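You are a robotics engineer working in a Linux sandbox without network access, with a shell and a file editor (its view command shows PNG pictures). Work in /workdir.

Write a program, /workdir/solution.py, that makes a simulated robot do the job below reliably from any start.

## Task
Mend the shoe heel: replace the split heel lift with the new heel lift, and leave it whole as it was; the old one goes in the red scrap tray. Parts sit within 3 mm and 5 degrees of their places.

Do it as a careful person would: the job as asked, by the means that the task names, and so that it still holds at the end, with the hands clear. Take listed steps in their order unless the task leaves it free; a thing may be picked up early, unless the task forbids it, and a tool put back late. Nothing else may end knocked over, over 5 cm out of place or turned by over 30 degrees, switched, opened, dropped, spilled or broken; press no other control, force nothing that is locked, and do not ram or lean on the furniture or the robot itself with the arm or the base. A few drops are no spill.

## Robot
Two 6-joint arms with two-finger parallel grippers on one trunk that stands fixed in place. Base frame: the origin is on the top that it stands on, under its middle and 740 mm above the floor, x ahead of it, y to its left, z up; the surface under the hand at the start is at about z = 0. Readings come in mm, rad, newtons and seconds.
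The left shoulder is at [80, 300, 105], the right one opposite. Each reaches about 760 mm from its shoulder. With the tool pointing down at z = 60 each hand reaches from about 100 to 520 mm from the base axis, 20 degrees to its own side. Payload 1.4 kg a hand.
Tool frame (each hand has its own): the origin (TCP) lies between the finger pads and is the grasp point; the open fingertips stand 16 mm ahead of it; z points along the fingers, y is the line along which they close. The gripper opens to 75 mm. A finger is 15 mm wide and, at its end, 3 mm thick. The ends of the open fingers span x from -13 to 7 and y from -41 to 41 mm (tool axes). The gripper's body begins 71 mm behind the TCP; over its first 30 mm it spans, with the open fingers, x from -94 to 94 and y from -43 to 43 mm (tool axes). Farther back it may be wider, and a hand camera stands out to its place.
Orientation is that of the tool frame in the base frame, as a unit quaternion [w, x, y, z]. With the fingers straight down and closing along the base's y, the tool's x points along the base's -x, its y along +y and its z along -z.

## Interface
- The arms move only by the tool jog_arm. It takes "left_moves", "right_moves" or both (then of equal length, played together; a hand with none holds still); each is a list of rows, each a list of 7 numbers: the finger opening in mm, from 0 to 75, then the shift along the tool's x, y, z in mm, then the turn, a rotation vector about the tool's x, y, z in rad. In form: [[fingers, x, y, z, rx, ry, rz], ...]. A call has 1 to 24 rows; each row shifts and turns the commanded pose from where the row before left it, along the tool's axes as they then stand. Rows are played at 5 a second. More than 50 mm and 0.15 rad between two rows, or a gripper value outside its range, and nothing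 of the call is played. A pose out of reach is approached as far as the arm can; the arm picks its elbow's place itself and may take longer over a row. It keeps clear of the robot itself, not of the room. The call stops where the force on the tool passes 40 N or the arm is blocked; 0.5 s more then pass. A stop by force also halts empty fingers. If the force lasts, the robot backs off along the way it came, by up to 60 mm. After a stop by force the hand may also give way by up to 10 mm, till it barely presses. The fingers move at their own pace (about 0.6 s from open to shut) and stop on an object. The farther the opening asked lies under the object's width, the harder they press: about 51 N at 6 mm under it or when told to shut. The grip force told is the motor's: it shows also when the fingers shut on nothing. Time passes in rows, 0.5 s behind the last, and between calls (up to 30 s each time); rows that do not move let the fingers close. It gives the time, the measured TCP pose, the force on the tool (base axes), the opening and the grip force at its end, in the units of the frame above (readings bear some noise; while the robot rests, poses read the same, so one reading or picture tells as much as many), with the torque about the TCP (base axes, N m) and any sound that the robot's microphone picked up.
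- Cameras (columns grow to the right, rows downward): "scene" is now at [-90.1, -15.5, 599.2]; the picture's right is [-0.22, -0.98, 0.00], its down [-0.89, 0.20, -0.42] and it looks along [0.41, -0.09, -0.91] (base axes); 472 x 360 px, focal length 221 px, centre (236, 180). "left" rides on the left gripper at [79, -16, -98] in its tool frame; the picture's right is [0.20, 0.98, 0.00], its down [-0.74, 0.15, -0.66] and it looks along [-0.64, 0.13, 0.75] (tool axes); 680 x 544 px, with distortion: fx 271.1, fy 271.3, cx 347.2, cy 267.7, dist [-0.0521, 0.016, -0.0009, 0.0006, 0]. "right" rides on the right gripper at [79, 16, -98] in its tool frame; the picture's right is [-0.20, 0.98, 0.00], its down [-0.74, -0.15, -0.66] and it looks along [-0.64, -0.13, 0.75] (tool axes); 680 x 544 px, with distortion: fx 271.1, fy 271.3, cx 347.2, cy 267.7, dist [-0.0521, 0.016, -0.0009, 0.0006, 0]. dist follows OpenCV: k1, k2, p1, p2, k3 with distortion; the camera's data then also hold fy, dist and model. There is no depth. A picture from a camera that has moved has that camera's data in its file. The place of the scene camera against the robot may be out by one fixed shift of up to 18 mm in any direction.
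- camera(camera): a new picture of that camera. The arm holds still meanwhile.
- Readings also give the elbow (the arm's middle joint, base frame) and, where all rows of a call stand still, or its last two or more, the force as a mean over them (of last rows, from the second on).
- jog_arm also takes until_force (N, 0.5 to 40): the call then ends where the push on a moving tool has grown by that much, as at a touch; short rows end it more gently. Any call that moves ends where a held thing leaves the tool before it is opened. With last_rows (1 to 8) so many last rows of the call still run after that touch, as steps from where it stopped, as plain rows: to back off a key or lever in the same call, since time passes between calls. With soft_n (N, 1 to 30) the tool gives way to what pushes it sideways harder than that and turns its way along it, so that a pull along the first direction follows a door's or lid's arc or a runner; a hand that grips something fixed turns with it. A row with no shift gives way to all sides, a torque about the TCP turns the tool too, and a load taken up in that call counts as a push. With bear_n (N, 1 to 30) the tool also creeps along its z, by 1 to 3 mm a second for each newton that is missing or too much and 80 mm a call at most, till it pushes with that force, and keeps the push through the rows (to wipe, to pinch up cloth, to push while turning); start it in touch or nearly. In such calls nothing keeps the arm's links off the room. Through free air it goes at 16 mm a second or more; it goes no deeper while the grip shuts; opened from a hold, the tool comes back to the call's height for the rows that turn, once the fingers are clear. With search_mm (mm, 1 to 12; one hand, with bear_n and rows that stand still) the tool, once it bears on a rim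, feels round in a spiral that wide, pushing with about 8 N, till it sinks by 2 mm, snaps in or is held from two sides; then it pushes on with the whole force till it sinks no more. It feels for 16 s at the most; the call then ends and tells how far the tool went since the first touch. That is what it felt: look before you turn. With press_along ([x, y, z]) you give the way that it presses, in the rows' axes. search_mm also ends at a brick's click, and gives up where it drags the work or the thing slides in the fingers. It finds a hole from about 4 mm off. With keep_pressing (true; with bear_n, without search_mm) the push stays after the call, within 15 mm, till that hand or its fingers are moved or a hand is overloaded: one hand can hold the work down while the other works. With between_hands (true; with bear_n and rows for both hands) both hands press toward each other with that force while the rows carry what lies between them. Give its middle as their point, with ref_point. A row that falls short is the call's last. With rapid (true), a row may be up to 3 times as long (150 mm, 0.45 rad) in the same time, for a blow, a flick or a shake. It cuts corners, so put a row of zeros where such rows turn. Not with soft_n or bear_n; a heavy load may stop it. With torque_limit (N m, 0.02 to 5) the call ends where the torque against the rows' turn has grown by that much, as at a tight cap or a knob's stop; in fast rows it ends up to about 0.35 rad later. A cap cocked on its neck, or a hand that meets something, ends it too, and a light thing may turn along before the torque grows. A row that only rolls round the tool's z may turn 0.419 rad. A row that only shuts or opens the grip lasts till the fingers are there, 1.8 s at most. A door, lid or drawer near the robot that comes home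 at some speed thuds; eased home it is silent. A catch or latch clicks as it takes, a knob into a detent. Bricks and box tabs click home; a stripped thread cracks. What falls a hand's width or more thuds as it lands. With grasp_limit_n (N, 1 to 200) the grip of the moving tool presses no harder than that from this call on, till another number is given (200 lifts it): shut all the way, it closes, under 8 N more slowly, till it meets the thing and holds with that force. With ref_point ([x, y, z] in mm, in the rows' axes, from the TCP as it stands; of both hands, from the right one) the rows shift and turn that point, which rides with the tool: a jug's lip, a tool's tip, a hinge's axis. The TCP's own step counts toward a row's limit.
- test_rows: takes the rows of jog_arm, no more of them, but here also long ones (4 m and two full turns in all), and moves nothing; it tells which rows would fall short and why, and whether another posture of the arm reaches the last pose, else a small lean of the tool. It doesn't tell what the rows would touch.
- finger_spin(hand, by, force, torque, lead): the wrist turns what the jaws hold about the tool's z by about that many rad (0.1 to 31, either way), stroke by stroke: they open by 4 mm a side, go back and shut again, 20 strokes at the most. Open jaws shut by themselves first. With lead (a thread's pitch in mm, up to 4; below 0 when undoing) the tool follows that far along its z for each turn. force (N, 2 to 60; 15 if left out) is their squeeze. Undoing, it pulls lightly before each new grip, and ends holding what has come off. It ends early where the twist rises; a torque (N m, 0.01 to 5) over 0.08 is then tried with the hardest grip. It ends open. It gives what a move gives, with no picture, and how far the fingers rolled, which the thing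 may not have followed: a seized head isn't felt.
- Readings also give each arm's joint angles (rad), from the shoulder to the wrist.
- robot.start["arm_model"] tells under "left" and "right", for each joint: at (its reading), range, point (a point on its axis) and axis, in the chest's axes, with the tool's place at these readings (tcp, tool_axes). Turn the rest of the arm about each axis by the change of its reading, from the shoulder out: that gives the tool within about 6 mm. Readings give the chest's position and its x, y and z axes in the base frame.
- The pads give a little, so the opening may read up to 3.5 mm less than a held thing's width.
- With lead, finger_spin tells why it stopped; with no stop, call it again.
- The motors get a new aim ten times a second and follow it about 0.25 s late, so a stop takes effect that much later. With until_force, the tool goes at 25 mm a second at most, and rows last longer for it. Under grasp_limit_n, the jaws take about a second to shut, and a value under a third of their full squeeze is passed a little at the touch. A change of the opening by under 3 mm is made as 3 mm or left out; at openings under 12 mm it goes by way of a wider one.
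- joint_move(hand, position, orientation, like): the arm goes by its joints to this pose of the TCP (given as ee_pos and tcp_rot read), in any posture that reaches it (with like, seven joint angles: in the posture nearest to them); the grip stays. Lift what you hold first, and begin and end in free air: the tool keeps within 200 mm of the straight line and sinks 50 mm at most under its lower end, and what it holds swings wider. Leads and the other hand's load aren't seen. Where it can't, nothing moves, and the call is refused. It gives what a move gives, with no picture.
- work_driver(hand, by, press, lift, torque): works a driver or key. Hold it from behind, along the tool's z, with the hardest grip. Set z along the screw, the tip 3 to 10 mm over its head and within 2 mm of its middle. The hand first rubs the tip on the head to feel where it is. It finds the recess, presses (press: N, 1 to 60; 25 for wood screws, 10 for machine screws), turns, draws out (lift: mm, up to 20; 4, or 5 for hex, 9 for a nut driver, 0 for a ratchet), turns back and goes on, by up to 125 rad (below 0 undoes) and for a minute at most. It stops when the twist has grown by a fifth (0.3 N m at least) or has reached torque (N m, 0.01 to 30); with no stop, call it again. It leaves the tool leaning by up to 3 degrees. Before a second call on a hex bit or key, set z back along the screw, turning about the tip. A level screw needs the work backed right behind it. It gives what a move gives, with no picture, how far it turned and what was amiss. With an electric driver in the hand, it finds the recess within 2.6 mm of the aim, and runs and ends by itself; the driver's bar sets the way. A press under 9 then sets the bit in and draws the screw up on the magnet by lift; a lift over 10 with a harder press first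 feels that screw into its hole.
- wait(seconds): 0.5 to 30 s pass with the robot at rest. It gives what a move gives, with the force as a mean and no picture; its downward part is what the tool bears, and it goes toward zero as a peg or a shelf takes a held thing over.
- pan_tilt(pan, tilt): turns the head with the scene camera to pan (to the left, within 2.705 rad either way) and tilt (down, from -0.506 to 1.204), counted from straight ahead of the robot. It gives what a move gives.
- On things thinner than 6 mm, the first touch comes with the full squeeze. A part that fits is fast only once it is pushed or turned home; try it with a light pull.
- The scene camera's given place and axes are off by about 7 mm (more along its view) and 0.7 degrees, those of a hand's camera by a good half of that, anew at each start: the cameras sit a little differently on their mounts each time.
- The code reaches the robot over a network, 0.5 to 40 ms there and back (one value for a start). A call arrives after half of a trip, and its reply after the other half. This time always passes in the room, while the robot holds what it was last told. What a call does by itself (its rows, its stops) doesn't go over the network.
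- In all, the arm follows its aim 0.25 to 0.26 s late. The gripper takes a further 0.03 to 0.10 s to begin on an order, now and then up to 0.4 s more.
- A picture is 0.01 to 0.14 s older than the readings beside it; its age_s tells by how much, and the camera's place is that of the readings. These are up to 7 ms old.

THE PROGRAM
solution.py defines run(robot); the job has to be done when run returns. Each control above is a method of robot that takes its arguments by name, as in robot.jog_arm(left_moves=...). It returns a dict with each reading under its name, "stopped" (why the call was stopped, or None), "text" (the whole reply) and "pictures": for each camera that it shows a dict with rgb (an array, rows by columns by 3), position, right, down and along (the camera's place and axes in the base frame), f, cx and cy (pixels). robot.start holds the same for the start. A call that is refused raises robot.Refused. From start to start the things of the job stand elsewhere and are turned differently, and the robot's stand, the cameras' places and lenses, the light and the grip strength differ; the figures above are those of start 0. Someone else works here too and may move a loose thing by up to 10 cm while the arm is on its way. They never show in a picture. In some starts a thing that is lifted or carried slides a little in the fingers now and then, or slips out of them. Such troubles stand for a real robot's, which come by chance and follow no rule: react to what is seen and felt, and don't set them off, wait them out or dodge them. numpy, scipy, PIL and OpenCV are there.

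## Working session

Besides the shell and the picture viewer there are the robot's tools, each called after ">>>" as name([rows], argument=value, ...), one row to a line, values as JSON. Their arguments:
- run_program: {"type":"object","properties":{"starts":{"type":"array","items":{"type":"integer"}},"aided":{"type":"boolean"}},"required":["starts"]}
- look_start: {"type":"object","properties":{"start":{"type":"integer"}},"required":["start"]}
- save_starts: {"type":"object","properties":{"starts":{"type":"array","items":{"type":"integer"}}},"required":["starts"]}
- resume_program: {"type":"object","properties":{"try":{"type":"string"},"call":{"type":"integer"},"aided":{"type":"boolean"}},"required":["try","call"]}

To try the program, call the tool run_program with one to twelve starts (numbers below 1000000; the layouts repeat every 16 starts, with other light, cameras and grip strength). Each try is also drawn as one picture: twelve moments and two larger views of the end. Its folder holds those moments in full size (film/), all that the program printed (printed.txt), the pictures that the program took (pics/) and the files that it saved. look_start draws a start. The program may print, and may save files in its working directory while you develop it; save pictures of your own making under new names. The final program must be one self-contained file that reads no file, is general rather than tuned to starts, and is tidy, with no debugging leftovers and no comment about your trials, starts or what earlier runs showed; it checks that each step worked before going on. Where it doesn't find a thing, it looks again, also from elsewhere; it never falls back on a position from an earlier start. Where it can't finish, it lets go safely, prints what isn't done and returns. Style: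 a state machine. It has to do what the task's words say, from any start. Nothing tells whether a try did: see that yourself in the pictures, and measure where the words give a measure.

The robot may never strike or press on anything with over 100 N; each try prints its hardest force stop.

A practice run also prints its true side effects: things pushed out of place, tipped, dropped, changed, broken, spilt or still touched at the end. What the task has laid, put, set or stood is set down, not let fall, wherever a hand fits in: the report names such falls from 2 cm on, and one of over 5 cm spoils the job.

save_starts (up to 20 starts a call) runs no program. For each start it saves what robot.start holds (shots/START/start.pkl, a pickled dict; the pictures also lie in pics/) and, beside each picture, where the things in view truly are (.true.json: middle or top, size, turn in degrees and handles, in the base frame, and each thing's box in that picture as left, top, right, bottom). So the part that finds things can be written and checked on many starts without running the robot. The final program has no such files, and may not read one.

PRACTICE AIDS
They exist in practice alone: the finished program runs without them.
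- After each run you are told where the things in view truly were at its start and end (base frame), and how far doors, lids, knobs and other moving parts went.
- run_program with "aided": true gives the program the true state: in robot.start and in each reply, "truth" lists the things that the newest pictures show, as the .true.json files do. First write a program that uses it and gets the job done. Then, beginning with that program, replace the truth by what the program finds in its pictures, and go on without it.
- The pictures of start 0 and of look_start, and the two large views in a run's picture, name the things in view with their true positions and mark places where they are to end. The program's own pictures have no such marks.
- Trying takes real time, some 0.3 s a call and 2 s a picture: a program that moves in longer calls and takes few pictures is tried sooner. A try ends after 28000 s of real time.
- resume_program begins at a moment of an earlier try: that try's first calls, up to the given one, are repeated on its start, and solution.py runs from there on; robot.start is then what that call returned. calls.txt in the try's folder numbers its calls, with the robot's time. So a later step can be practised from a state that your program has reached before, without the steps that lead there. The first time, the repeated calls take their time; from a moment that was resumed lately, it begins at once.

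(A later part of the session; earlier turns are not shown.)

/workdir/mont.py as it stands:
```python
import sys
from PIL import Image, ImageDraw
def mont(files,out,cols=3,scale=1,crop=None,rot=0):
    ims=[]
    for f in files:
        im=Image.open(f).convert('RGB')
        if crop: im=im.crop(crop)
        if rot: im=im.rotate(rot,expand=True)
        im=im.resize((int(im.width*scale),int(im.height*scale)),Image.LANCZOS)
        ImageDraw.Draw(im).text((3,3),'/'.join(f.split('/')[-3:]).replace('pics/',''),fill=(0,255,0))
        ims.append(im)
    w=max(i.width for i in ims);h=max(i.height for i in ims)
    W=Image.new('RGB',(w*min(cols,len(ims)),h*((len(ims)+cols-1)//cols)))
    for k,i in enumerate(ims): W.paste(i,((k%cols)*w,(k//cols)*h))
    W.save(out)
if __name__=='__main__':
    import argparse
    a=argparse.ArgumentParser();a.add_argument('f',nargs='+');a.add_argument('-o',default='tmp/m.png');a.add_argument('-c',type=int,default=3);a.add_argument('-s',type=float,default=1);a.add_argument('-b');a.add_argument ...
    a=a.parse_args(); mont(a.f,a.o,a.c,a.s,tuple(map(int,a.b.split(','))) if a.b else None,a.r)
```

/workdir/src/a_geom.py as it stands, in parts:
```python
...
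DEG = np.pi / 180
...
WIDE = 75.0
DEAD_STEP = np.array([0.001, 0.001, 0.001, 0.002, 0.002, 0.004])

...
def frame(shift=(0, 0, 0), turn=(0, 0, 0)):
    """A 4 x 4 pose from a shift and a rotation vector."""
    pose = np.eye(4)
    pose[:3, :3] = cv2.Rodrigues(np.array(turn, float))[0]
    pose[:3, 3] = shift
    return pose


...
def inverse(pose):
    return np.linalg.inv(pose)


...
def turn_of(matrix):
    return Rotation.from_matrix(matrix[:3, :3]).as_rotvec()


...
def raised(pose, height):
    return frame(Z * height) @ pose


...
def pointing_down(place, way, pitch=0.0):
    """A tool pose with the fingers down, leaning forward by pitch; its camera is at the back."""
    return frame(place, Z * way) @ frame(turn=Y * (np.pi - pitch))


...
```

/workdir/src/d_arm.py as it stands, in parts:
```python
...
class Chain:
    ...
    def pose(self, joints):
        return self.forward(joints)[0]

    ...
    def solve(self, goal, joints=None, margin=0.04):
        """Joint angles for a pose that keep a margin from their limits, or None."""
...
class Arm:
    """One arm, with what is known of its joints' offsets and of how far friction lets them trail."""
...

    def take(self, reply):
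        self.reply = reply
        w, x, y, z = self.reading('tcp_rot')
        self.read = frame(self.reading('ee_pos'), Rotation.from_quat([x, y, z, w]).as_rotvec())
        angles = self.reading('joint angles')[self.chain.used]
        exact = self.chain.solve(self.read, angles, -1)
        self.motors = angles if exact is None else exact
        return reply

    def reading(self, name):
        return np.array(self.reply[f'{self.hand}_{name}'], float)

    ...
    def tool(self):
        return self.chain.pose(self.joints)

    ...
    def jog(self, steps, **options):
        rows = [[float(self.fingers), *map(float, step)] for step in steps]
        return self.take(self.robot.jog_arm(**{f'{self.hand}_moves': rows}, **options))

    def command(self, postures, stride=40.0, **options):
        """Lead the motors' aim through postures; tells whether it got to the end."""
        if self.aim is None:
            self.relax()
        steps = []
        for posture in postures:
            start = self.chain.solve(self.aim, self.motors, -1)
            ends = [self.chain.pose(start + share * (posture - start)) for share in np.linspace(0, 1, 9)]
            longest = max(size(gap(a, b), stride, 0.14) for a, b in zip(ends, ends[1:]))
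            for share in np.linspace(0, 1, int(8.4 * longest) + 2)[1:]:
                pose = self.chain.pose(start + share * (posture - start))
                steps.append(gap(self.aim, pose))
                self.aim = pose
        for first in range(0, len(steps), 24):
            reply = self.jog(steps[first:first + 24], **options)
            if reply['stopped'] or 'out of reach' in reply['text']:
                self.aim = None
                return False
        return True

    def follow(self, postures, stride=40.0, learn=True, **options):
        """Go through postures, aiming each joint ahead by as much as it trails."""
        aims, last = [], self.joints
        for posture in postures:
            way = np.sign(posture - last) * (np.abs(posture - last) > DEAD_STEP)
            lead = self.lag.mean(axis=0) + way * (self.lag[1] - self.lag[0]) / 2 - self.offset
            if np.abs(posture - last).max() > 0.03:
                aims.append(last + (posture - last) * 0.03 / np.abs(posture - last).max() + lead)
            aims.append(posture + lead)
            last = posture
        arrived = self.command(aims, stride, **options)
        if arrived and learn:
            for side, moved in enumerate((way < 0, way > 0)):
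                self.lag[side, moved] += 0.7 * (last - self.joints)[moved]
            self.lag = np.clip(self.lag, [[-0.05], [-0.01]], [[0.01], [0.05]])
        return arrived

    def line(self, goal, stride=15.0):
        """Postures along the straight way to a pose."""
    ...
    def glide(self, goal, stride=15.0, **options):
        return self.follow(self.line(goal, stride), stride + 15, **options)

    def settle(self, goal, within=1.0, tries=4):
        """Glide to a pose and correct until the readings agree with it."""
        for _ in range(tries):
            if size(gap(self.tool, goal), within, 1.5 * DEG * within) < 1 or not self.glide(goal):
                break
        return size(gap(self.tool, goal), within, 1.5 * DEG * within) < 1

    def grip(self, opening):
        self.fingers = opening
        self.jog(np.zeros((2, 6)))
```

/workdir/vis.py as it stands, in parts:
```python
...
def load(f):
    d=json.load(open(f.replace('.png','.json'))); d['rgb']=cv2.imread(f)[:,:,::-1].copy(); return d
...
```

>>> run_program(starts=[14,15], aided=true)

```text
start 14: the program ran to its end; ended at 34 s after 19 calls; force stops 0; side effects: none; picture: runs/012_start14/film.png
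truly, at the start (base frame, mm): new heel lift middle [339.0, 242.0, 6.0], turned 54.0 degrees; sound heel lift middle [250.0, 171.0, 120.0], turned -90.0 degrees; rubber heel tip middle [250.0, 170.0, 132.0], turned -90.0 degrees; split heel lift middle [250.0, 171.0, 108.0], turned -90.0 degrees; red scrap tray top [320.0, -200.0, 4.0], turned -90.0 degrees; red scrap tray middle [320.0, -200.0, 15.0], turned -90.0 degrees; lift board middle [310.0, 400.0, 8.0], turned -90.0 degrees; mended loafer middle [578.0, -287.0, 44.0], turned -82.0 degrees; narrow heel lift middle [312.0, 450.0, 22.0], turned 0.0 degrees; leaflet middle [622.0, 354.0, 133.0], turned -100.0 degrees; mended loafer middle [682.0, -273.0, 44.0], turned -82.0 degrees
truly, at the end (base frame, mm): new heel lift middle [339.0, 242.0, 6.0], turned 54.0 degrees; sound heel lift middle [250.0, 171.0, 120.0], turned -90.0 degrees; rubber heel tip middle [250.0, 170.0, 132.0], turned -90.0 degrees; split heel lift middle [250.0, 171.0, 108.0], turned -90.0 degrees; narrow heel lift middle [312.0, 450.0, 22.0], turned 0.0 degrees; lift board middle [310.0, 400.0, 8.0], turned -90.0 degrees; red scrap tray middle [320.0, -200.0, 15.0], turned -90.0 degrees; leaflet middle [622.0, 354.0, 133.0], turned -100.0 degrees
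rest left err [-3.1 -2.6  1.6] lag [[-8.0, -20.0, -20.0, -22.0, -16.0, -15.0], [6.0, 20.0, 20.0, 22.0, 16.0, 15.0]] F [ 1.5 -0.2 -0.8] None 4.8 []
rest right err [-1.5 -1.3  3.1] lag [[-4.0, -20.0, -20.0, -22.0, -16.0, -15.0], [6.0, 20.0, 20.0, 22.0, 16.0, 15.0]] F [ 1.2 -0.5  1.6] None 9.5 []
new left err [ 1.3 -1.1 -4.1] lag [[-8.0, -20.0, -34.0, -22.0, -16.0, -15.0], [6.0, 22.0, 20.0, 37.0, 16.0, 15.0]] F [-1.7  0.5 -2.6] None 16.2 []
heel left err [-1.6  2.3 -4.4] lag [[-8.0, -20.0, -34.0, -22.0, -22.0, -24.0], [5.0, 19.0, 11.0, 37.0, 16.0, 15.0]] F [ 0.5 -0.3  0.9] None 20.1 []
again left err [ 2.7 -1.2  2.8] lag [[-7.0, -22.0, -24.0, -22.0, -22.0, -20.0], [5.0, 19.0, 11.0, 37.0, 16.0, 15.0]] F [-0.1 -0.7 -0.4] None 20.9 []
again left err [-0.5 -0.9  1.9] lag [[-7.0, -20.0, -24.0, -22.0, -22.0, -20.0], [2.0, 19.0, 14.0, 37.0, 16.0, 10.0]] F [2. 0. 1.] None 21.6 []
tray right err [-3.7  4.5  1.3] lag [[-4.0, -20.0, -23.0, -24.0, -5.0, -15.0], [0.0, 26.0, 20.0, 22.0, 16.0, 15.0]] F [-0.9 -0.4 -0.5] None 30.6 []
heel right err [ 2.2  4.4 -0.2] lag [[-8.0, -20.0, -0.0, -26.0, -19.0, -20.0], [0.0, 12.0, 20.0, 22.0, 16.0, 15.0]] F [-2.  -3.6 -2. ] None 34.5 []

start 15: the program ran to its end; ended at 34 s after 20 calls; force stops 0; side effects: none; picture: runs/012_start15/film.png
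truly, at the start (base frame, mm): new heel lift middle [286.0, 200.0, 6.0], turned -168.0 degrees; sound heel lift middle [250.0, 71.0, 120.0], turned -90.0 degrees; rubber heel tip middle [250.0, 70.0, 132.0], turned -90.0 degrees; split heel lift middle [250.0, 71.0, 108.0], turned -90.0 degrees; red scrap tray top [320.0, -300.0, 4.0], turned -90.0 degrees; red scrap tray middle [320.0, -300.0, 15.0], turned -90.0 degrees; leaflet middle [554.0, 362.0, 133.0], turned -73.0 degrees; lift board middle [289.0, 351.0, 8.0], turned -58.0 degrees; narrow heel lift middle [264.0, 394.0, 22.0], turned 32.0 degrees; mended loafer middle [578.0, -387.0, 44.0], turned -82.0 degrees; mended loafer middle [682.0, -373.0, 44.0], turned -82.0 degrees
truly, at the end (base frame, mm): new heel lift middle [286.0, 200.0, 6.0], turned -168.0 degrees; sound heel lift middle [250.0, 71.0, 120.0], turned -90.0 degrees; rubber heel tip middle [250.0, 70.0, 132.0], turned -90.0 degrees; split heel lift middle [250.0, 71.0, 108.0], turned -90.0 degrees; narrow heel lift middle [264.0, 394.0, 22.0], turned 32.0 degrees; lift board middle [289.0, 351.0, 8.0], turned -58.0 degrees; red scrap tray middle [320.0, -300.0, 15.0], turned -90.0 degrees; leaflet middle [554.0, 362.0, 133.0], turned -73.0 degrees
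rest left err [3.  3.3 3.7] lag [[-14.0, -20.0, -20.0, -22.0, -16.0, -15.0], [6.0, 20.0, 20.0, 22.0, 16.0, 15.0]] F [-0.3  1.1  0.5] None 4.7 []
rest right err [-2.   0.2  2. ] lag [[-3.0, -20.0, -20.0, -22.0, -16.0, -15.0], [6.0, 20.0, 20.0, 22.0, 16.0, 15.0]] F [-0.6  1.6 -1.1] None 9.4 []
new left err [ 5.  -1.9 -4.2] lag [[-14.0, -20.0, -25.0, -22.0, -16.0, -15.0], [6.0, 14.0, 20.0, 39.0, 16.0, 15.0]] F [-1.2  0.9 -2.8] None 16.4 []
heel left err [0.6 0.9 0.3] lag [[-14.0, -20.0, -25.0, -21.0, -20.0, -27.0], [7.0, 15.0, 20.0, 39.0, 16.0, 15.0]] F [-1.1  2.2 -1.9] None 19.8 []
again left err [-0.3 -0.5  0.2] lag [[-14.0, -20.0, -25.0, -21.0, -16.0, -21.0], [8.0, 17.0, 20.0, 39.0, 16.0, 15.0]] F [ 1.   0.8 -0.1] None 20.8 []
again left err [-1.3  2.8  0.5] lag [[-14.0, -20.0, -25.0, -21.0, -16.0, -21.0], [8.0, 19.0, 20.0, 31.0, 16.0, 16.0]] F [-1.7  1.4 -1. ] None 21.6 []
tray right err [-0.8 -0.3 -4.6] lag [[-3.0, -20.0, -20.0, -18.0, -6.0, -3.0], [11.0, 15.0, 12.0, 22.0, 16.0, 15.0]] F [-0.4  1.2  0.6] None 30.6 []
heel right err [-1.  -0.6 -1.1] lag [[-7.0, -20.0, -34.0, -18.0, -17.0, -25.0], [11.0, 21.0, 12.0, 32.0, 16.0, 15.0]] F [-2.4 -3.1 -2.9] None 34.4 []
```

```bash
cd /workdir; mkdir -p data; for d in runs/01[012]_start*; do n=${d##*start}; ln -sfn ../$d data/$n; done
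f=""; for n in $(seq 0 15); do f="$f $(ls data/$n/pics/*_scene.png | sed -n 2p)"; done; python3 mont.py $f -o tmp/m.png -c 4 -b 0,0,472,290
f=""; for n in $(seq 0 15); do f="$f $(ls data/$n/pics/*_left.png | sed -n 2p)"; done; python3 mont.py $f -o tmp/m2.png -c 4 -b 100,0,580,400
```

```text
(no output)
```

View /workdir/tmp/m.png

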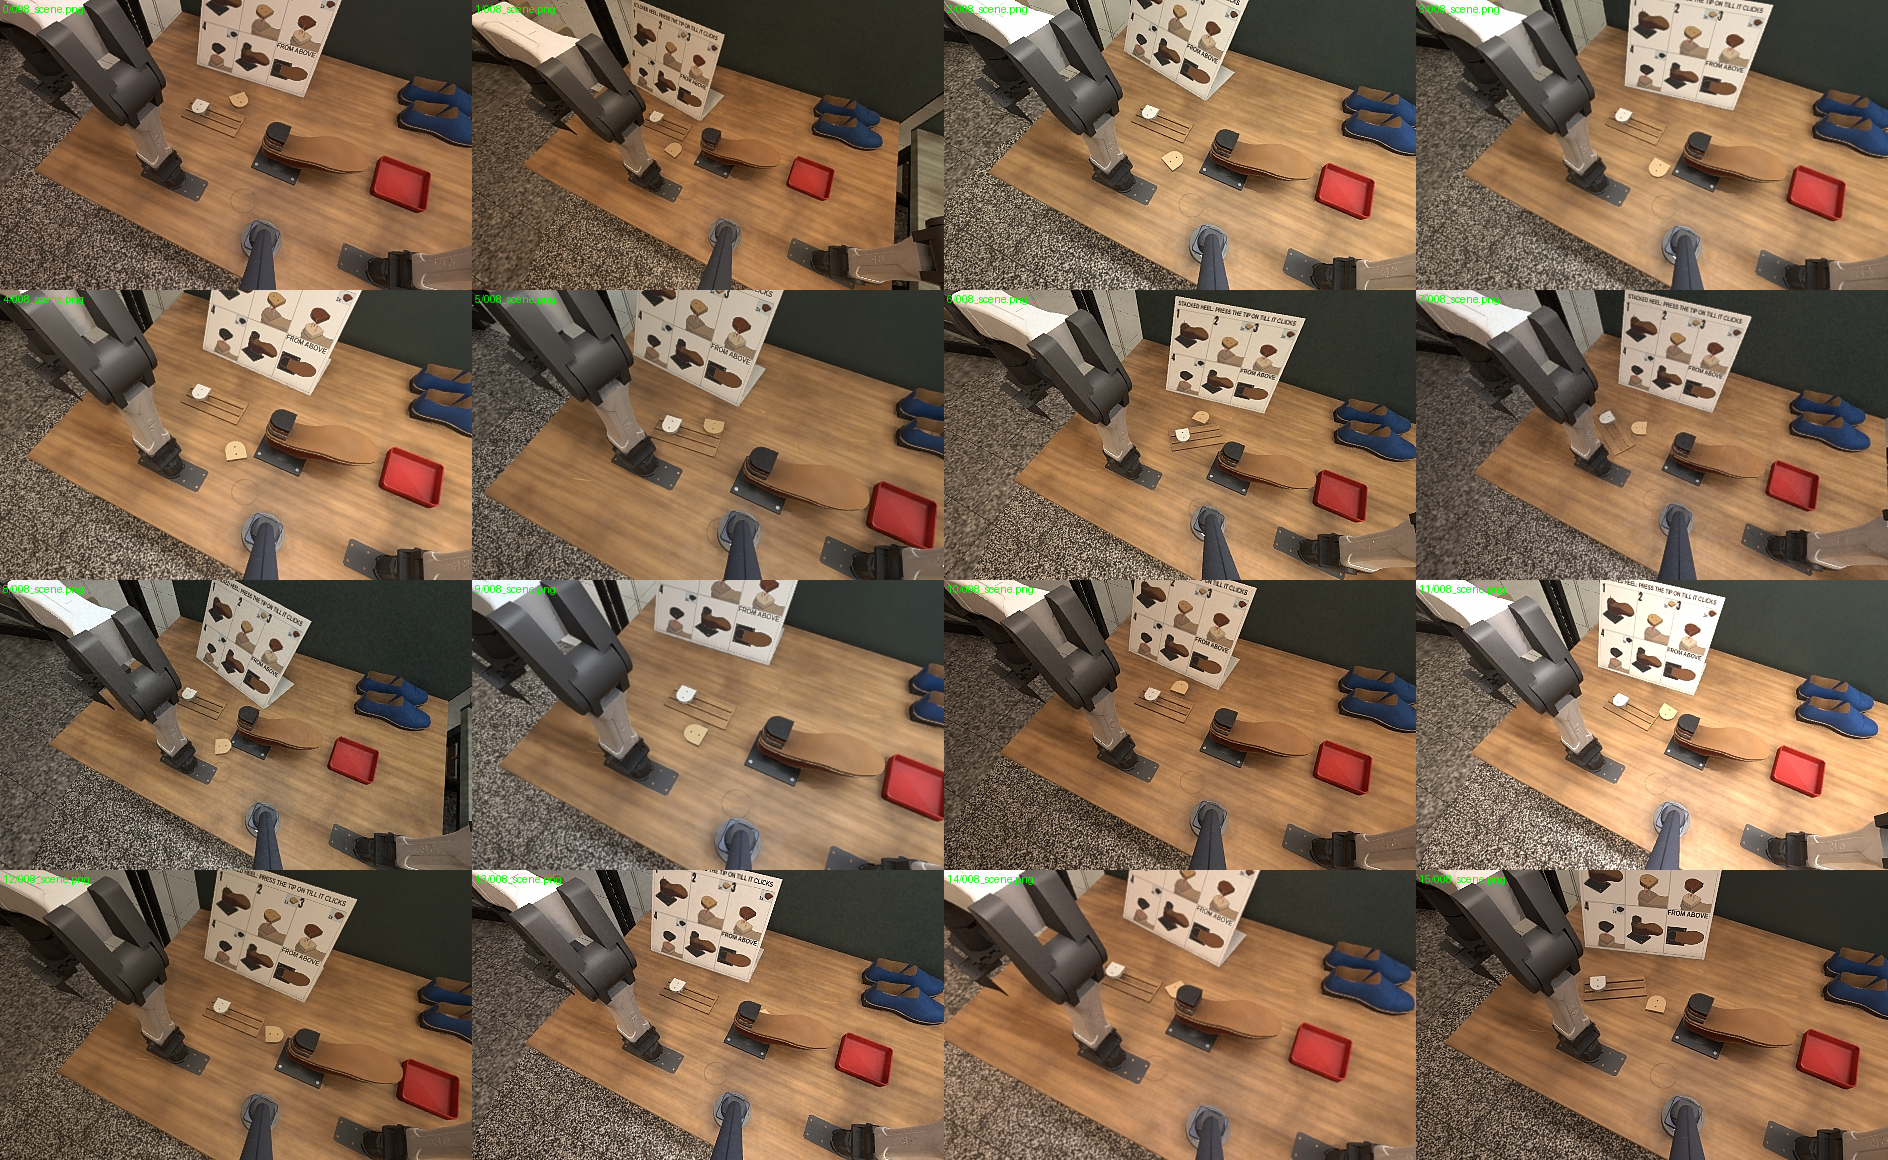

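View /workdir/tmp/m2.png

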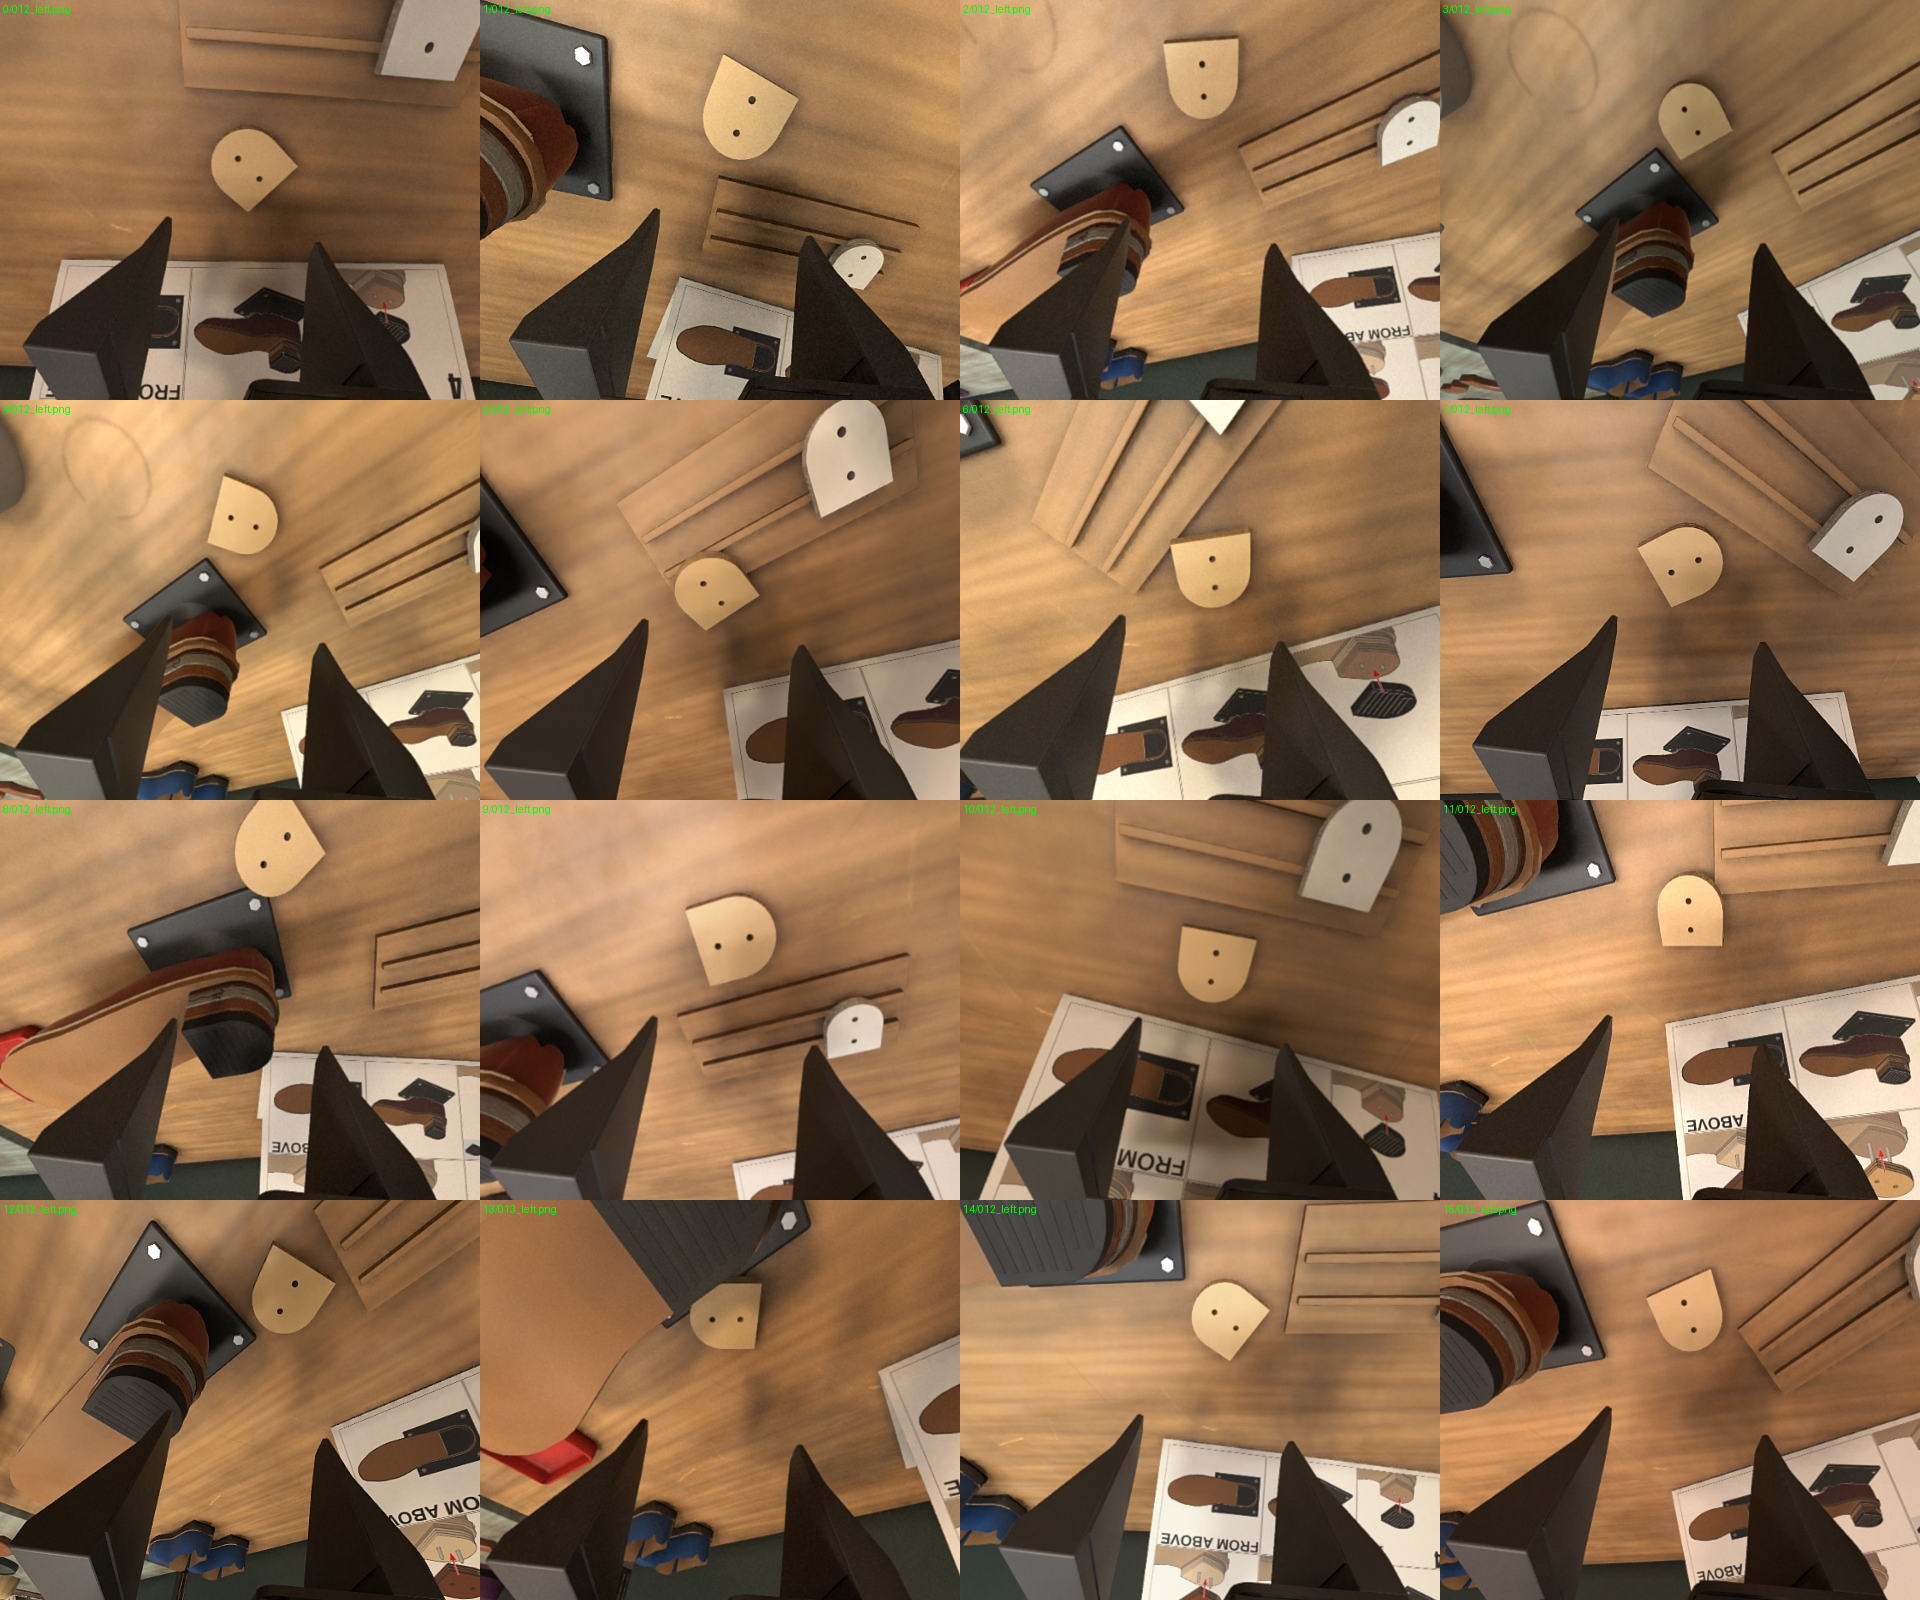

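```bash
cd /workdir; cat > tmp/hyst.py <<'EOF'


import pickle
def run(robot):
    L = Arm(robot, 'left')
    q = L.chain.solve(pointing_down([260, 120, 175], -90*DEG, 15*DEG))
    L.follow([q]); log = []
    L.command([q])
    def step(d, n=0):
        L.command([q+d]); log.append((d.copy(), L.motors-q, L.reply['time']))
        for i in range(n):
            L.jog(np.zeros((1, 6))); log.append((d.copy(), L.motors-q, L.reply['time']))
    sg = np.array([.5, 1, -1, 1, 1, 1])
    for v in list(range(4, 44, 4))+list(range(36, -44, -4))+list(range(-36, 1, 4)): step(sg*v*1e-3)
    for v in (40, -40, 30, -30, 25, -25, 0): step(sg*v*1e-3, 3)
    pickle.dump(log, open('log.pkl', 'wb'))
EOF
cat src/a_geom.py src/d_arm.py tmp/hyst.py > solution.py
```

```text
(no output)
```

>>> run_program(starts=[0,12], aided=true)

```text
start 0: the program ran to its end; ended at 54 s after 71 calls; force stops 0; side effects: none; picture: runs/013_start0/film.png
truly, at the start (base frame, mm): new heel lift middle [407.0, 247.0, 6.0], turned 49.0 degrees; sound heel lift middle [250.0, 71.0, 120.0], turned -90.0 degrees; rubber heel tip middle [250.0, 70.0, 132.0], turned -90.0 degrees; split heel lift middle [250.0, 71.0, 108.0], turned -90.0 degrees; red scrap tray top [320.0, -300.0, 4.0], turned -90.0 degrees; red scrap tray middle [320.0, -300.0, 15.0], turned -90.0 degrees; narrow heel lift middle [312.0, 350.0, 22.0], turned 0.0 degrees; lift board middle [310.0, 300.0, 8.0], turned -90.0 degrees; leaflet middle [608.0, 265.0, 133.0], turned -88.0 degrees; mended loafer middle [578.0, -387.0, 44.0], turned -82.0 degrees; mended loafer middle [682.0, -373.0, 44.0], turned -82.0 degrees
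truly, at the end (base frame, mm): new heel lift middle [407.0, 247.0, 6.0], turned 49.0 degrees; sound heel lift middle [250.0, 71.0, 120.0], turned -90.0 degrees; rubber heel tip middle [250.0, 70.0, 132.0], turned -90.0 degrees; split heel lift middle [250.0, 71.0, 108.0], turned -90.0 degrees; red scrap tray top [320.0, -300.0, 4.0], turned -90.0 degrees; red scrap tray middle [320.0, -300.0, 15.0], turned -90.0 degrees; mended loafer middle [578.0, -387.0, 44.0], turned -82.0 degrees; lift board middle [310.0, 300.0, 8.0], turned -90.0 degrees; narrow heel lift middle [312.0, 350.0, 22.0], turned 0.0 degrees; mended loafer middle [682.0, -373.0, 44.0], turned -82.0 degrees; leaflet middle [608.0, 265.0, 133.0], turned -88.0 degrees

start 12: the program ran to its end; ended at 54 s after 71 calls; force stops 0; side effects: none; picture: runs/013_start12/film.png
truly, at the start (base frame, mm): new heel lift middle [248.0, 52.0, 6.0], turned 112.0 degrees; sound heel lift middle [200.0, -29.0, 120.0], turned -90.0 degrees; rubber heel tip middle [200.0, -30.0, 132.0], turned -90.0 degrees; split heel lift middle [200.0, -29.0, 108.0], turned -90.0 degrees; red scrap tray top [270.0, -400.0, 4.0], turned -90.0 degrees; leaflet middle [526.0, 205.0, 133.0], turned -95.0 degrees; narrow heel lift middle [262.0, 250.0, 22.0], turned 0.0 degrees; lift board middle [260.0, 200.0, 8.0], turned -90.0 degrees; red scrap tray middle [270.0, -400.0, 15.0], turned -90.0 degrees; mended loafer middle [528.0, -487.0, 44.0], turned -82.0 degrees; mended loafer middle [632.0, -473.0, 44.0], turned -82.0 degrees
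truly, at the end (base frame, mm): new heel lift middle [248.0, 52.0, 6.0], turned 112.0 degrees; sound heel lift middle [200.0, -29.0, 120.0], turned -90.0 degrees; rubber heel tip middle [200.0, -30.0, 132.0], turned -90.0 degrees; split heel lift middle [200.0, -29.0, 108.0], turned -90.0 degrees; red scrap tray top [270.0, -400.0, 4.0], turned -90.0 degrees; lift board middle [260.0, 200.0, 8.0], turned -90.0 degrees; red scrap tray middle [270.0, -400.0, 15.0], turned -90.0 degrees; narrow heel lift middle [262.0, 250.0, 22.0], turned 0.0 degrees; mended loafer middle [528.0, -487.0, 44.0], turned -82.0 degrees; leaflet middle [526.0, 205.0, 133.0], turned -95.0 degrees; mended loafer middle [632.0, -473.0, 44.0], turned -82.0 degrees
```

```bash
cd /workdir; python3 - <<'EOF'
import pickle,numpy as np,glob,cv2
im=np.full((800,1800,3),255,np.uint8)
for r,f in enumerate(sorted(glob.glob('runs/013_*/log.pkl'))):
    log=pickle.load(open(f,'rb')); d=np.array([l[0] for l in log])*1e3; q=np.array([l[1] for l in log])*1e3
    for j in range(6):
        x=j*300+np.arange(len(d))*3.8+10; y0=200+400*r
        cv2.line(im,(j*300,y0),(j*300+290,y0),(200,200,200))
        for v,c in ((d[:,j],(255,0,0)),(q[:,j],(0,0,255))):
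            P=np.c_[x,y0-4*v].astype(np.int32); cv2.polylines(im,[P],False,c,1,cv2.LINE_AA)
            for p in P: cv2.circle(im,tuple(map(int,p)),1,c,-1)
    np.set_printoptions(precision=1,suppress=True,linewidth=170)
    if r==0:
        for l in log[38:52]: print(l[0]*1e3,l[1]*1e3,l[2])
cv2.imwrite('tmp/m.png',im)
EOF
```

```text
[-2. -4.  4. -4. -4. -4.] [ -4.7 -18.7  24.4 -20.5 -18.4 -15.8] 33.1
[ 0.  0. -0.  0.  0.  0.] [ -6.3 -16.7  22.3 -18.1 -18.6 -17.5] 33.9
[ 20.  40. -40.  40.  40.  40.] [  8.6  23.  -14.2  10.9  18.   19.5] 34.6
[ 20.  40. -40.  40.  40.  40.] [ 10.4  22.2 -14.7  19.6  24.9  24.4] 35.3
[ 20.  40. -40.  40.  40.  40.] [ 10.7  22.5 -15.5  19.9  24.9  24.6] 36.0
[ 20.  40. -40.  40.  40.  40.] [ 10.9  22.8 -15.7  19.9  25.   24.9] 36.8
[-20. -40.  40. -40. -40. -40.] [ -5.1 -16.6  18.   -6.7  -9.6 -13.7] 37.5
[-20. -40.  40. -40. -40. -40.] [-11.3 -21.7  26.1 -21.2 -22.7 -28.9] 38.2
[-20. -40.  40. -40. -40. -40.] [-11.3 -21.7  26.1 -21.2 -22.7 -28.9] 39.0
[-20. -40.  40. -40. -40. -40.] [-11.6 -22.   26.8 -21.5 -22.7 -29.1] 39.7
[ 15.  30. -30.  30.  30.  30.] [ 5.3 10.8 -3.2  3.3 10.6 10.4] 40.5
[ 15.  30. -30.  30.  30.  30.] [ 6.2 13.7 -8.6 10.7 17.8 20.3] 41.3
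[ 15.  30. -30.  30.  30.  30.] [ 6.5 14.  -9.3 11.1 17.8 20.6] 42.0
[ 15.  30. -30.  30.  30.  30.] [ 6.5 14.  -9.3 11.1 17.8 20.6] 42.7
```

View /workdir/tmp/m.png

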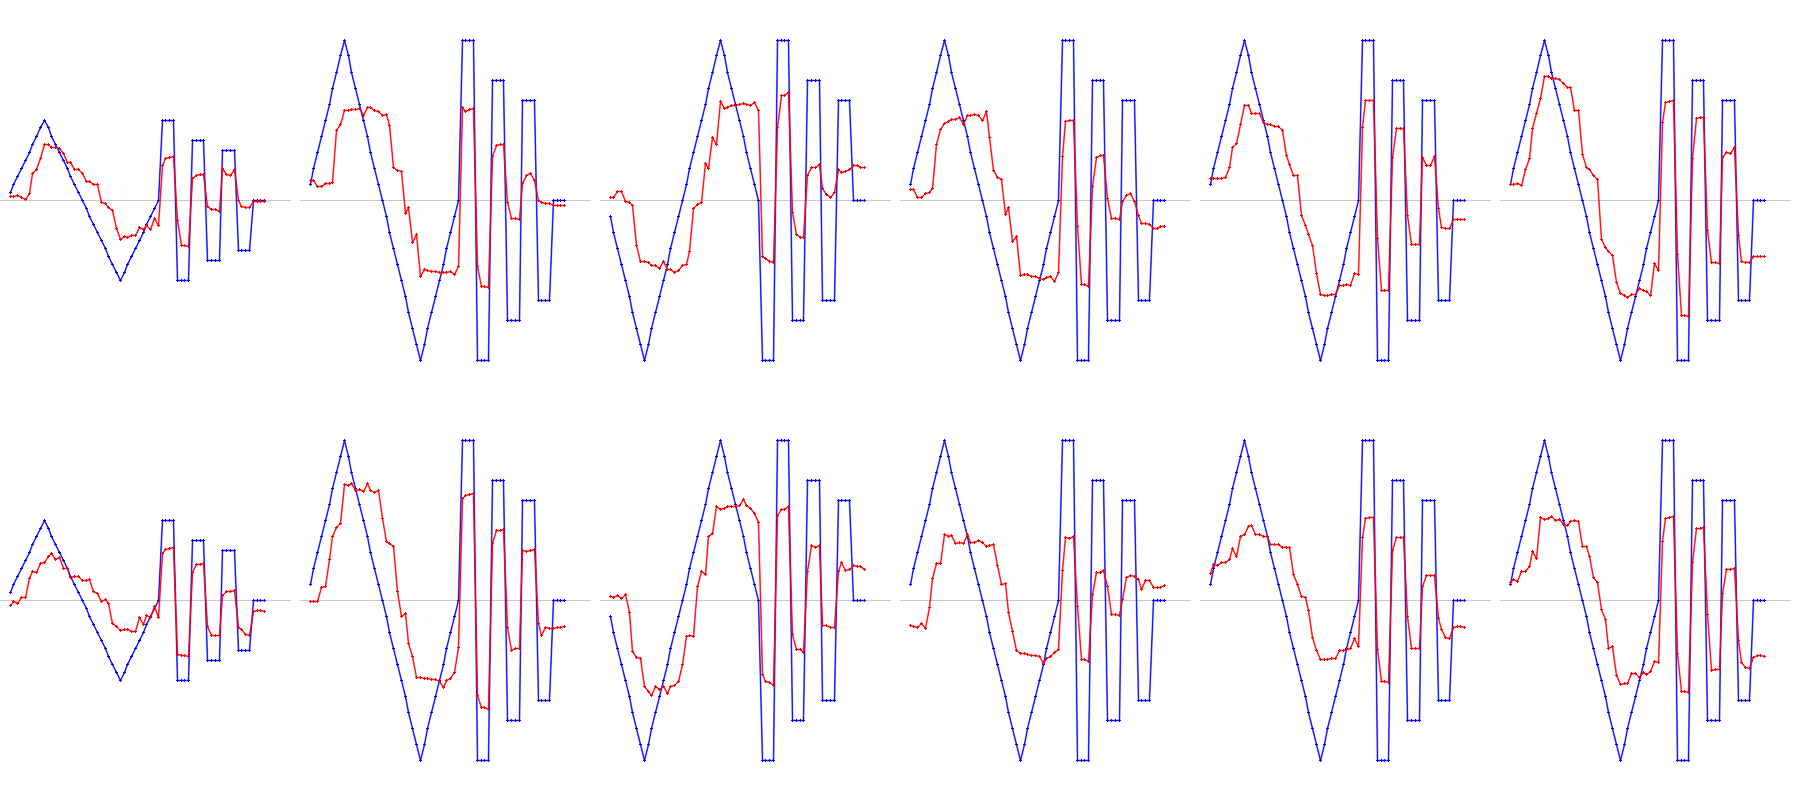

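```bash
cd /workdir; python3 - <<'EOF'
s=open('src/d_arm.py').read()
a=s.index("    def take(self, reply):"); b=s.index("    def reading(")
s=s[:a]+'''    def take(self, reply):
        self.reply = reply
        self.motors = self.reading('joint angles')[self.chain.used]
        return reply

'''+s[b:]
s=s.replace("""        for first in range(0, len(steps), 24):""","""        steps += [np.zeros(6)] * 3
        for first in range(0, len(steps), 24):""")
s=s.replace("self.lag[side, moved] += 0.7 * (last - self.joints)[moved]","self.lag[side, moved] += (last - self.joints)[moved]")
s=s.replace("for side, moved in enumerate((way < 0, way > 0)):","for side, moved in enumerate((run < -0.5 * RUN_UP, run > 0.5 * RUN_UP)):")
s=s.replace("""            way = np.sign(posture - last) * (np.abs(posture - last) > DEAD_STEP)
""","""            run = posture - last
            way = np.sign(run) * (np.abs(run) > DEAD_STEP)
""")
a=s.index("    def settle("); b=s.index("    def grip(")
s=s[:a]+'''    def approach(self, goal, rise=12.0):
        """Come down on a pose with a run-up in every joint, which friction repeats faithfully."""
        end = self.chain.solve(goal, self.joints, 0.0)
        start = self.chain.solve(raised(goal, rise), self.joints, 0.0)
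        run = np.where(start - end > -DEAD_STEP, 1, -1) * np.maximum(np.abs(start - end), RUN_UP)
        return self.follow([end + run, end])

'''+s[b:]
open('src/d_arm.py','w').write(s)
s=open('src/a_geom.py').read()
s=s.replace("DEAD_STEP =","RUN_UP = np.array([0.012, 0.016, 0.016, 0.02, 0.025, 0.03])\nDEAD_STEP =")
open('src/a_geom.py','w').write(s)
EOF
cat > tmp/hyst.py <<'EOF'


np.set_printoptions(precision=1, suppress=True, linewidth=170)
def run(robot):
    L = Arm(robot, 'left'); rng = np.random.default_rng(0)
    for c in ([260, 130, 160], [380, 100, 30]):
        if c[2] < 100: L.follow([L.chain.solve(pointing_down([380, 100, 150], -20*DEG, 15*DEG))])
        G = pointing_down(c, (-90 if c[2] > 100 else -20)*DEG, 15*DEG)
        L.follow([L.chain.solve(raised(G, 25))])
        print('fk mismatch', L.chain.pose(L.motors)[:3, 3]-L.reading('ee_pos'))
        for k in range(3):
            g = frame(rng.normal(size=3)*2)@G; out = []
            for i in range(3):
                L.approach(g); out.append((L.tool-g)[:3, 3])
            g2 = raised(L.tool, -8); L.glide(g2)
            print(*out, 'down', (L.tool-g2)[:3, 3], turn_of(L.tool@inverse(g2))/DEG, (L.lag*1e3).round().astype(int).tolist())
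EOF
cat src/a_geom.py src/d_arm.py tmp/hyst.py > solution.py
```

```text
(no output)
```

>>> run_program(starts=[0,2,9], aided=true)

```text
start 0: the program ran to its end; ended at 53 s after 28 calls; force stops 0; side effects: none; picture: runs/014_start0/film.png
truly, at the start (base frame, mm): new heel lift middle [407.0, 247.0, 6.0], turned 49.0 degrees; sound heel lift middle [250.0, 71.0, 120.0], turned -90.0 degrees; rubber heel tip middle [250.0, 70.0, 132.0], turned -90.0 degrees; split heel lift middle [250.0, 71.0, 108.0], turned -90.0 degrees; red scrap tray top [320.0, -300.0, 4.0], turned -90.0 degrees; red scrap tray middle [320.0, -300.0, 15.0], turned -90.0 degrees; narrow heel lift middle [312.0, 350.0, 22.0], turned 0.0 degrees; lift board middle [310.0, 300.0, 8.0], turned -90.0 degrees; leaflet middle [608.0, 265.0, 133.0], turned -88.0 degrees; mended loafer middle [578.0, -387.0, 44.0], turned -82.0 degrees; mended loafer middle [682.0, -373.0, 44.0], turned -82.0 degrees
truly, at the end (base frame, mm): new heel lift middle [407.0, 247.0, 6.0], turned 49.0 degrees; sound heel lift middle [250.0, 71.0, 120.0], turned -90.0 degrees; rubber heel tip middle [250.0, 70.0, 132.0], turned -90.0 degrees; split heel lift middle [250.0, 71.0, 108.0], turned -90.0 degrees; red scrap tray top [320.0, -300.0, 4.0], turned -90.0 degrees; red scrap tray middle [320.0, -300.0, 15.0], turned -90.0 degrees; lift board middle [310.0, 300.0, 8.0], turned -90.0 degrees; mended loafer middle [578.0, -387.0, 44.0], turned -82.0 degrees; narrow heel lift middle [312.0, 350.0, 22.0], turned 0.0 degrees; leaflet middle [608.0, 265.0, 133.0], turned -88.0 degrees; mended loafer middle [682.0, -373.0, 44.0], turned -82.0 degrees
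fk mismatch [ 0.3 -0.  -0.1]
[ 1.1 -0.8 -0.1] [-1.   1.1  0.9] [ 0.2 -0.3 -0.7] down [-0.8  0.4  0.4] [ 0.1 -0.1 -0.1] [[-5, -24, -20, -24, -18, -16], [4, 20, 17, 17, 16, 15]]
[0.4 0.2 0.9] [ 0.2 -0.1 -0.1] [-0.1  0.7 -0.4] down [-0.   0.  -0.1] [-0.1 -0.1 -0. ] [[0, -22, -20, -23, -17, -14], [4, 20, 15, 17, 16, 15]]
[-0.5 -2.7  0.3] [-0.8  1.3  0.6] [ 0.8 -0.1 -0.8] down [ 0.2 -0.5 -0.3] [-0.  -0.  -0.1] [[-6, -21, -20, -18, -16, -14], [4, 20, 15, 17, 16, 15]]
fk mismatch [-0.3  0.2 -0.1]
[0.6 0.9 0.9] [-0.8  0.4 -1.1] [ 2.2 -0.8  1.4] down [-0.8  0.6 -0.6] [0.2 0.1 0. ] [[-5, -21, -24, -23, -14, -15], [4, 24, 15, 17, 14, 10]]
[-0.9  2.  -3.7] [ 0.8  0.3 -2. ] [ 0.5 -0.4 -0.4] down [ 0.1 -0.3  2.9] [-0.  -0.4  0.1] [[1, -21, -24, -22, -11, -13], [4, 15, 14, 17, 14, 10]]
[ 0.9 -1.5  2.2] [-2.2  1.2 -0.2] [ 0.4 -1.   1. ] down [ 0.5 -0.8  0.6] [ 0.1 -0.1 -0.1] [[-6, -21, -24, -21, -20, -19], [4, 25, 13, 17, 14, 10]]

start 2: the program ran to its end; ended at 54 s after 28 calls; force stops 0; side effects: none; picture: runs/014_start2/film.png
truly, at the start (base frame, mm): new heel lift middle [195.0, 198.0, 6.0], turned 155.0 degrees; sound heel lift middle [250.0, 71.0, 120.0], turned -90.0 degrees; rubber heel tip middle [250.0, 70.0, 132.0], turned -90.0 degrees; split heel lift middle [250.0, 71.0, 108.0], turned -90.0 degrees; red scrap tray top [320.0, -300.0, 4.0], turned -90.0 degrees; red scrap tray middle [320.0, -300.0, 15.0], turned -90.0 degrees; narrow heel lift middle [312.0, 350.0, 22.0], turned 0.0 degrees; lift board middle [310.0, 300.0, 8.0], turned -90.0 degrees; leaflet middle [607.0, 388.0, 133.0], turned -104.0 degrees; mended loafer middle [578.0, -387.0, 44.0], turned -82.0 degrees; mended loafer middle [682.0, -373.0, 44.0], turned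 -82.0 degrees
truly, at the end (base frame, mm): new heel lift middle [195.0, 198.0, 6.0], turned 155.0 degrees; sound heel lift middle [250.0, 71.0, 120.0], turned -90.0 degrees; rubber heel tip middle [250.0, 70.0, 132.0], turned -90.0 degrees; split heel lift middle [250.0, 71.0, 108.0], turned -90.0 degrees; red scrap tray top [320.0, -300.0, 4.0], turned -90.0 degrees; red scrap tray middle [320.0, -300.0, 15.0], turned -90.0 degrees; lift board middle [310.0, 300.0, 8.0], turned -90.0 degrees; mended loafer middle [578.0, -387.0, 44.0], turned -82.0 degrees; narrow heel lift middle [312.0, 350.0, 22.0], turned 0.0 degrees; mended loafer middle [682.0, -373.0, 44.0], turned -82.0 degrees; leaflet middle [607.0, 388.0, 133.0], turned -104.0 degrees
fk mismatch [ 0.1 -0.5 -0.1]
[-1.   0.5 -0.5] [0.7 0.3 0.1] [-0.2 -0.3 -0.2] down [ 0.1  0.4 -0.1] [0.2 0.  0. ] [[-6, -19, -20, -19, -17, -13], [7, 20, 13, 19, 16, 15]]
[ 0.6  0.1 -1.1] [-0.5  0.5  0.3] [-0.  -1.   0.2] down [ 0.2 -0.3  0.2] [-0.1 -0.3  0. ] [[-5, -26, -20, -19, -12, -10], [7, 20, 16, 19, 16, 15]]
[-0.9 -0.4  0.4] [-0.9 -0.1 -0.1] [ 0.4 -0.5  0.5] down [-0.1  0.5  0.1] [-0.1 -0.2  0. ] [[-14, -25, -20, -19, -18, -15], [7, 20, 14, 19, 16, 15]]
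fk mismatch [-0.2 -0.5 -0.1]
[ 0.7 -0.1  2.3] [-1.8 -1.5 -0.1] [ 2.3 -0.5  0.9] down [-0.9  0.9  0.1] [ 0.1 -0.1  0.1] [[-8, -25, -24, -21, -17, -12], [7, 23, 18, 19, 20, 17]]
[-1.   0.3 -3. ] [ 1.1 -1.6 -0.2] [-1.4  1.6 -2.7] down [ 1.1 -0.1  4.1] [-0.2 -0.6  0. ] [[-7, -25, -24, -23, -13, -13], [7, 17, 20, 19, 20, 17]]
[-0.5  2.3 -1.1] [ 0.6 -0.4  1.2] [ 1.1 -0.6  0.1] down [ 0.6 -0.2  1.2] [ 0.  -0.3  0.1] [[-3, -25, -24, -20, -13, -10], [7, 21, 19, 19, 20, 17]]

start 9: the program ran to its end; ended at 53 s after 28 calls; force stops 0; side effects: none; picture: runs/014_start9/film.png
truly, at the start (base frame, mm): new heel lift middle [215.0, 220.0, 6.0], turned -91.0 degrees; sound heel lift middle [250.0, 21.0, 120.0], turned -90.0 degrees; rubber heel tip middle [250.0, 20.0, 132.0], turned -90.0 degrees; split heel lift middle [250.0, 21.0, 108.0], turned -90.0 degrees; red scrap tray top [320.0, -350.0, 4.0], turned -90.0 degrees; narrow heel lift middle [312.0, 300.0, 22.0], turned 0.0 degrees; lift board middle [310.0, 250.0, 8.0], turned -90.0 degrees; red scrap tray middle [320.0, -350.0, 15.0], turned -90.0 degrees; leaflet middle [635.0, 338.0, 133.0], turned -87.0 degrees; mended loafer middle [578.0, -437.0, 44.0], turned -82.0 degrees; mended loafer middle [682.0, -423.0, 44.0], turned -82.0 degrees
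truly, at the end (base frame, mm): new heel lift middle [215.0, 220.0, 6.0], turned -91.0 degrees; sound heel lift middle [250.0, 21.0, 120.0], turned -90.0 degrees; rubber heel tip middle [250.0, 20.0, 132.0], turned -90.0 degrees; split heel lift middle [250.0, 21.0, 108.0], turned -90.0 degrees; red scrap tray top [320.0, -350.0, 4.0], turned -90.0 degrees; red scrap tray middle [320.0, -350.0, 15.0], turned -90.0 degrees; lift board middle [310.0, 250.0, 8.0], turned -90.0 degrees; narrow heel lift middle [312.0, 300.0, 22.0], turned 0.0 degrees; mended loafer middle [578.0, -437.0, 44.0], turned -82.0 degrees; mended loafer middle [682.0, -423.0, 44.0], turned -82.0 degrees; leaflet middle [635.0, 338.0, 133.0], turned -87.0 degrees
fk mismatch [-0.2  0.   0.1]
[ 1.3  0.8 -0.8] [-0.4 -0.4 -0.5] [-0.5  0.1 -0.1] down [ 0.6 -0.3 -0. ] [0.1 0.1 0. ] [[-6, -16, -20, -16, -16, -17], [9, 20, 11, 12, 16, 15]]
[-0.4  0.2 -1.2] [ 0.4  0.3 -1.2] [-0.6 -0.4  1.1] down [-0.4 -0.2  0.4] [-0.1 -0.1  0. ] [[-6, -18, -20, -16, -14, -15], [9, 20, 8, 12, 16, 15]]
[ 0.8 -1.1  0.3] [-0.2  0.4  0.1] [-0.3  0.8  0.4] down [-0.1 -0.1  1.2] [ 0.  -0.1  0.1] [[-6, -16, -20, -20, -15, -12], [9, 20, 13, 12, 16, 15]]
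fk mismatch [-0.2 -0.1 -0.3]
[1.  2.9 1.5] [-0.3 -1.3  0. ] [-1.1  0.3 -2.9] down [ 0.  -0.6  3.4] [-0.2 -0.4 -0. ] [[-5, -16, -29, -17, -13, -16], [9, 23, 8, 12, 14, 16]]
[ 1.7 -0.8  1.1] [-1.7 -1.2 -4. ] [ 0.7  2.  -0.8] down [-0.  -0.5  3.1] [-0.2 -0.4 -0.1] [[-7, -16, -29, -21, -17, -15], [9, 17, 15, 12, 14, 16]]
[-0.7  0.5 -0.5] [-0.4 -1.5  0.6] [ 0.1  0.4 -0.4] down [ 0.2 -1.2  0.8] [ 0.2  0.1 -0. ] [[-9, -16, -29, -16, -17, -16], [9, 21, 11, 12, 14, 16]]
```

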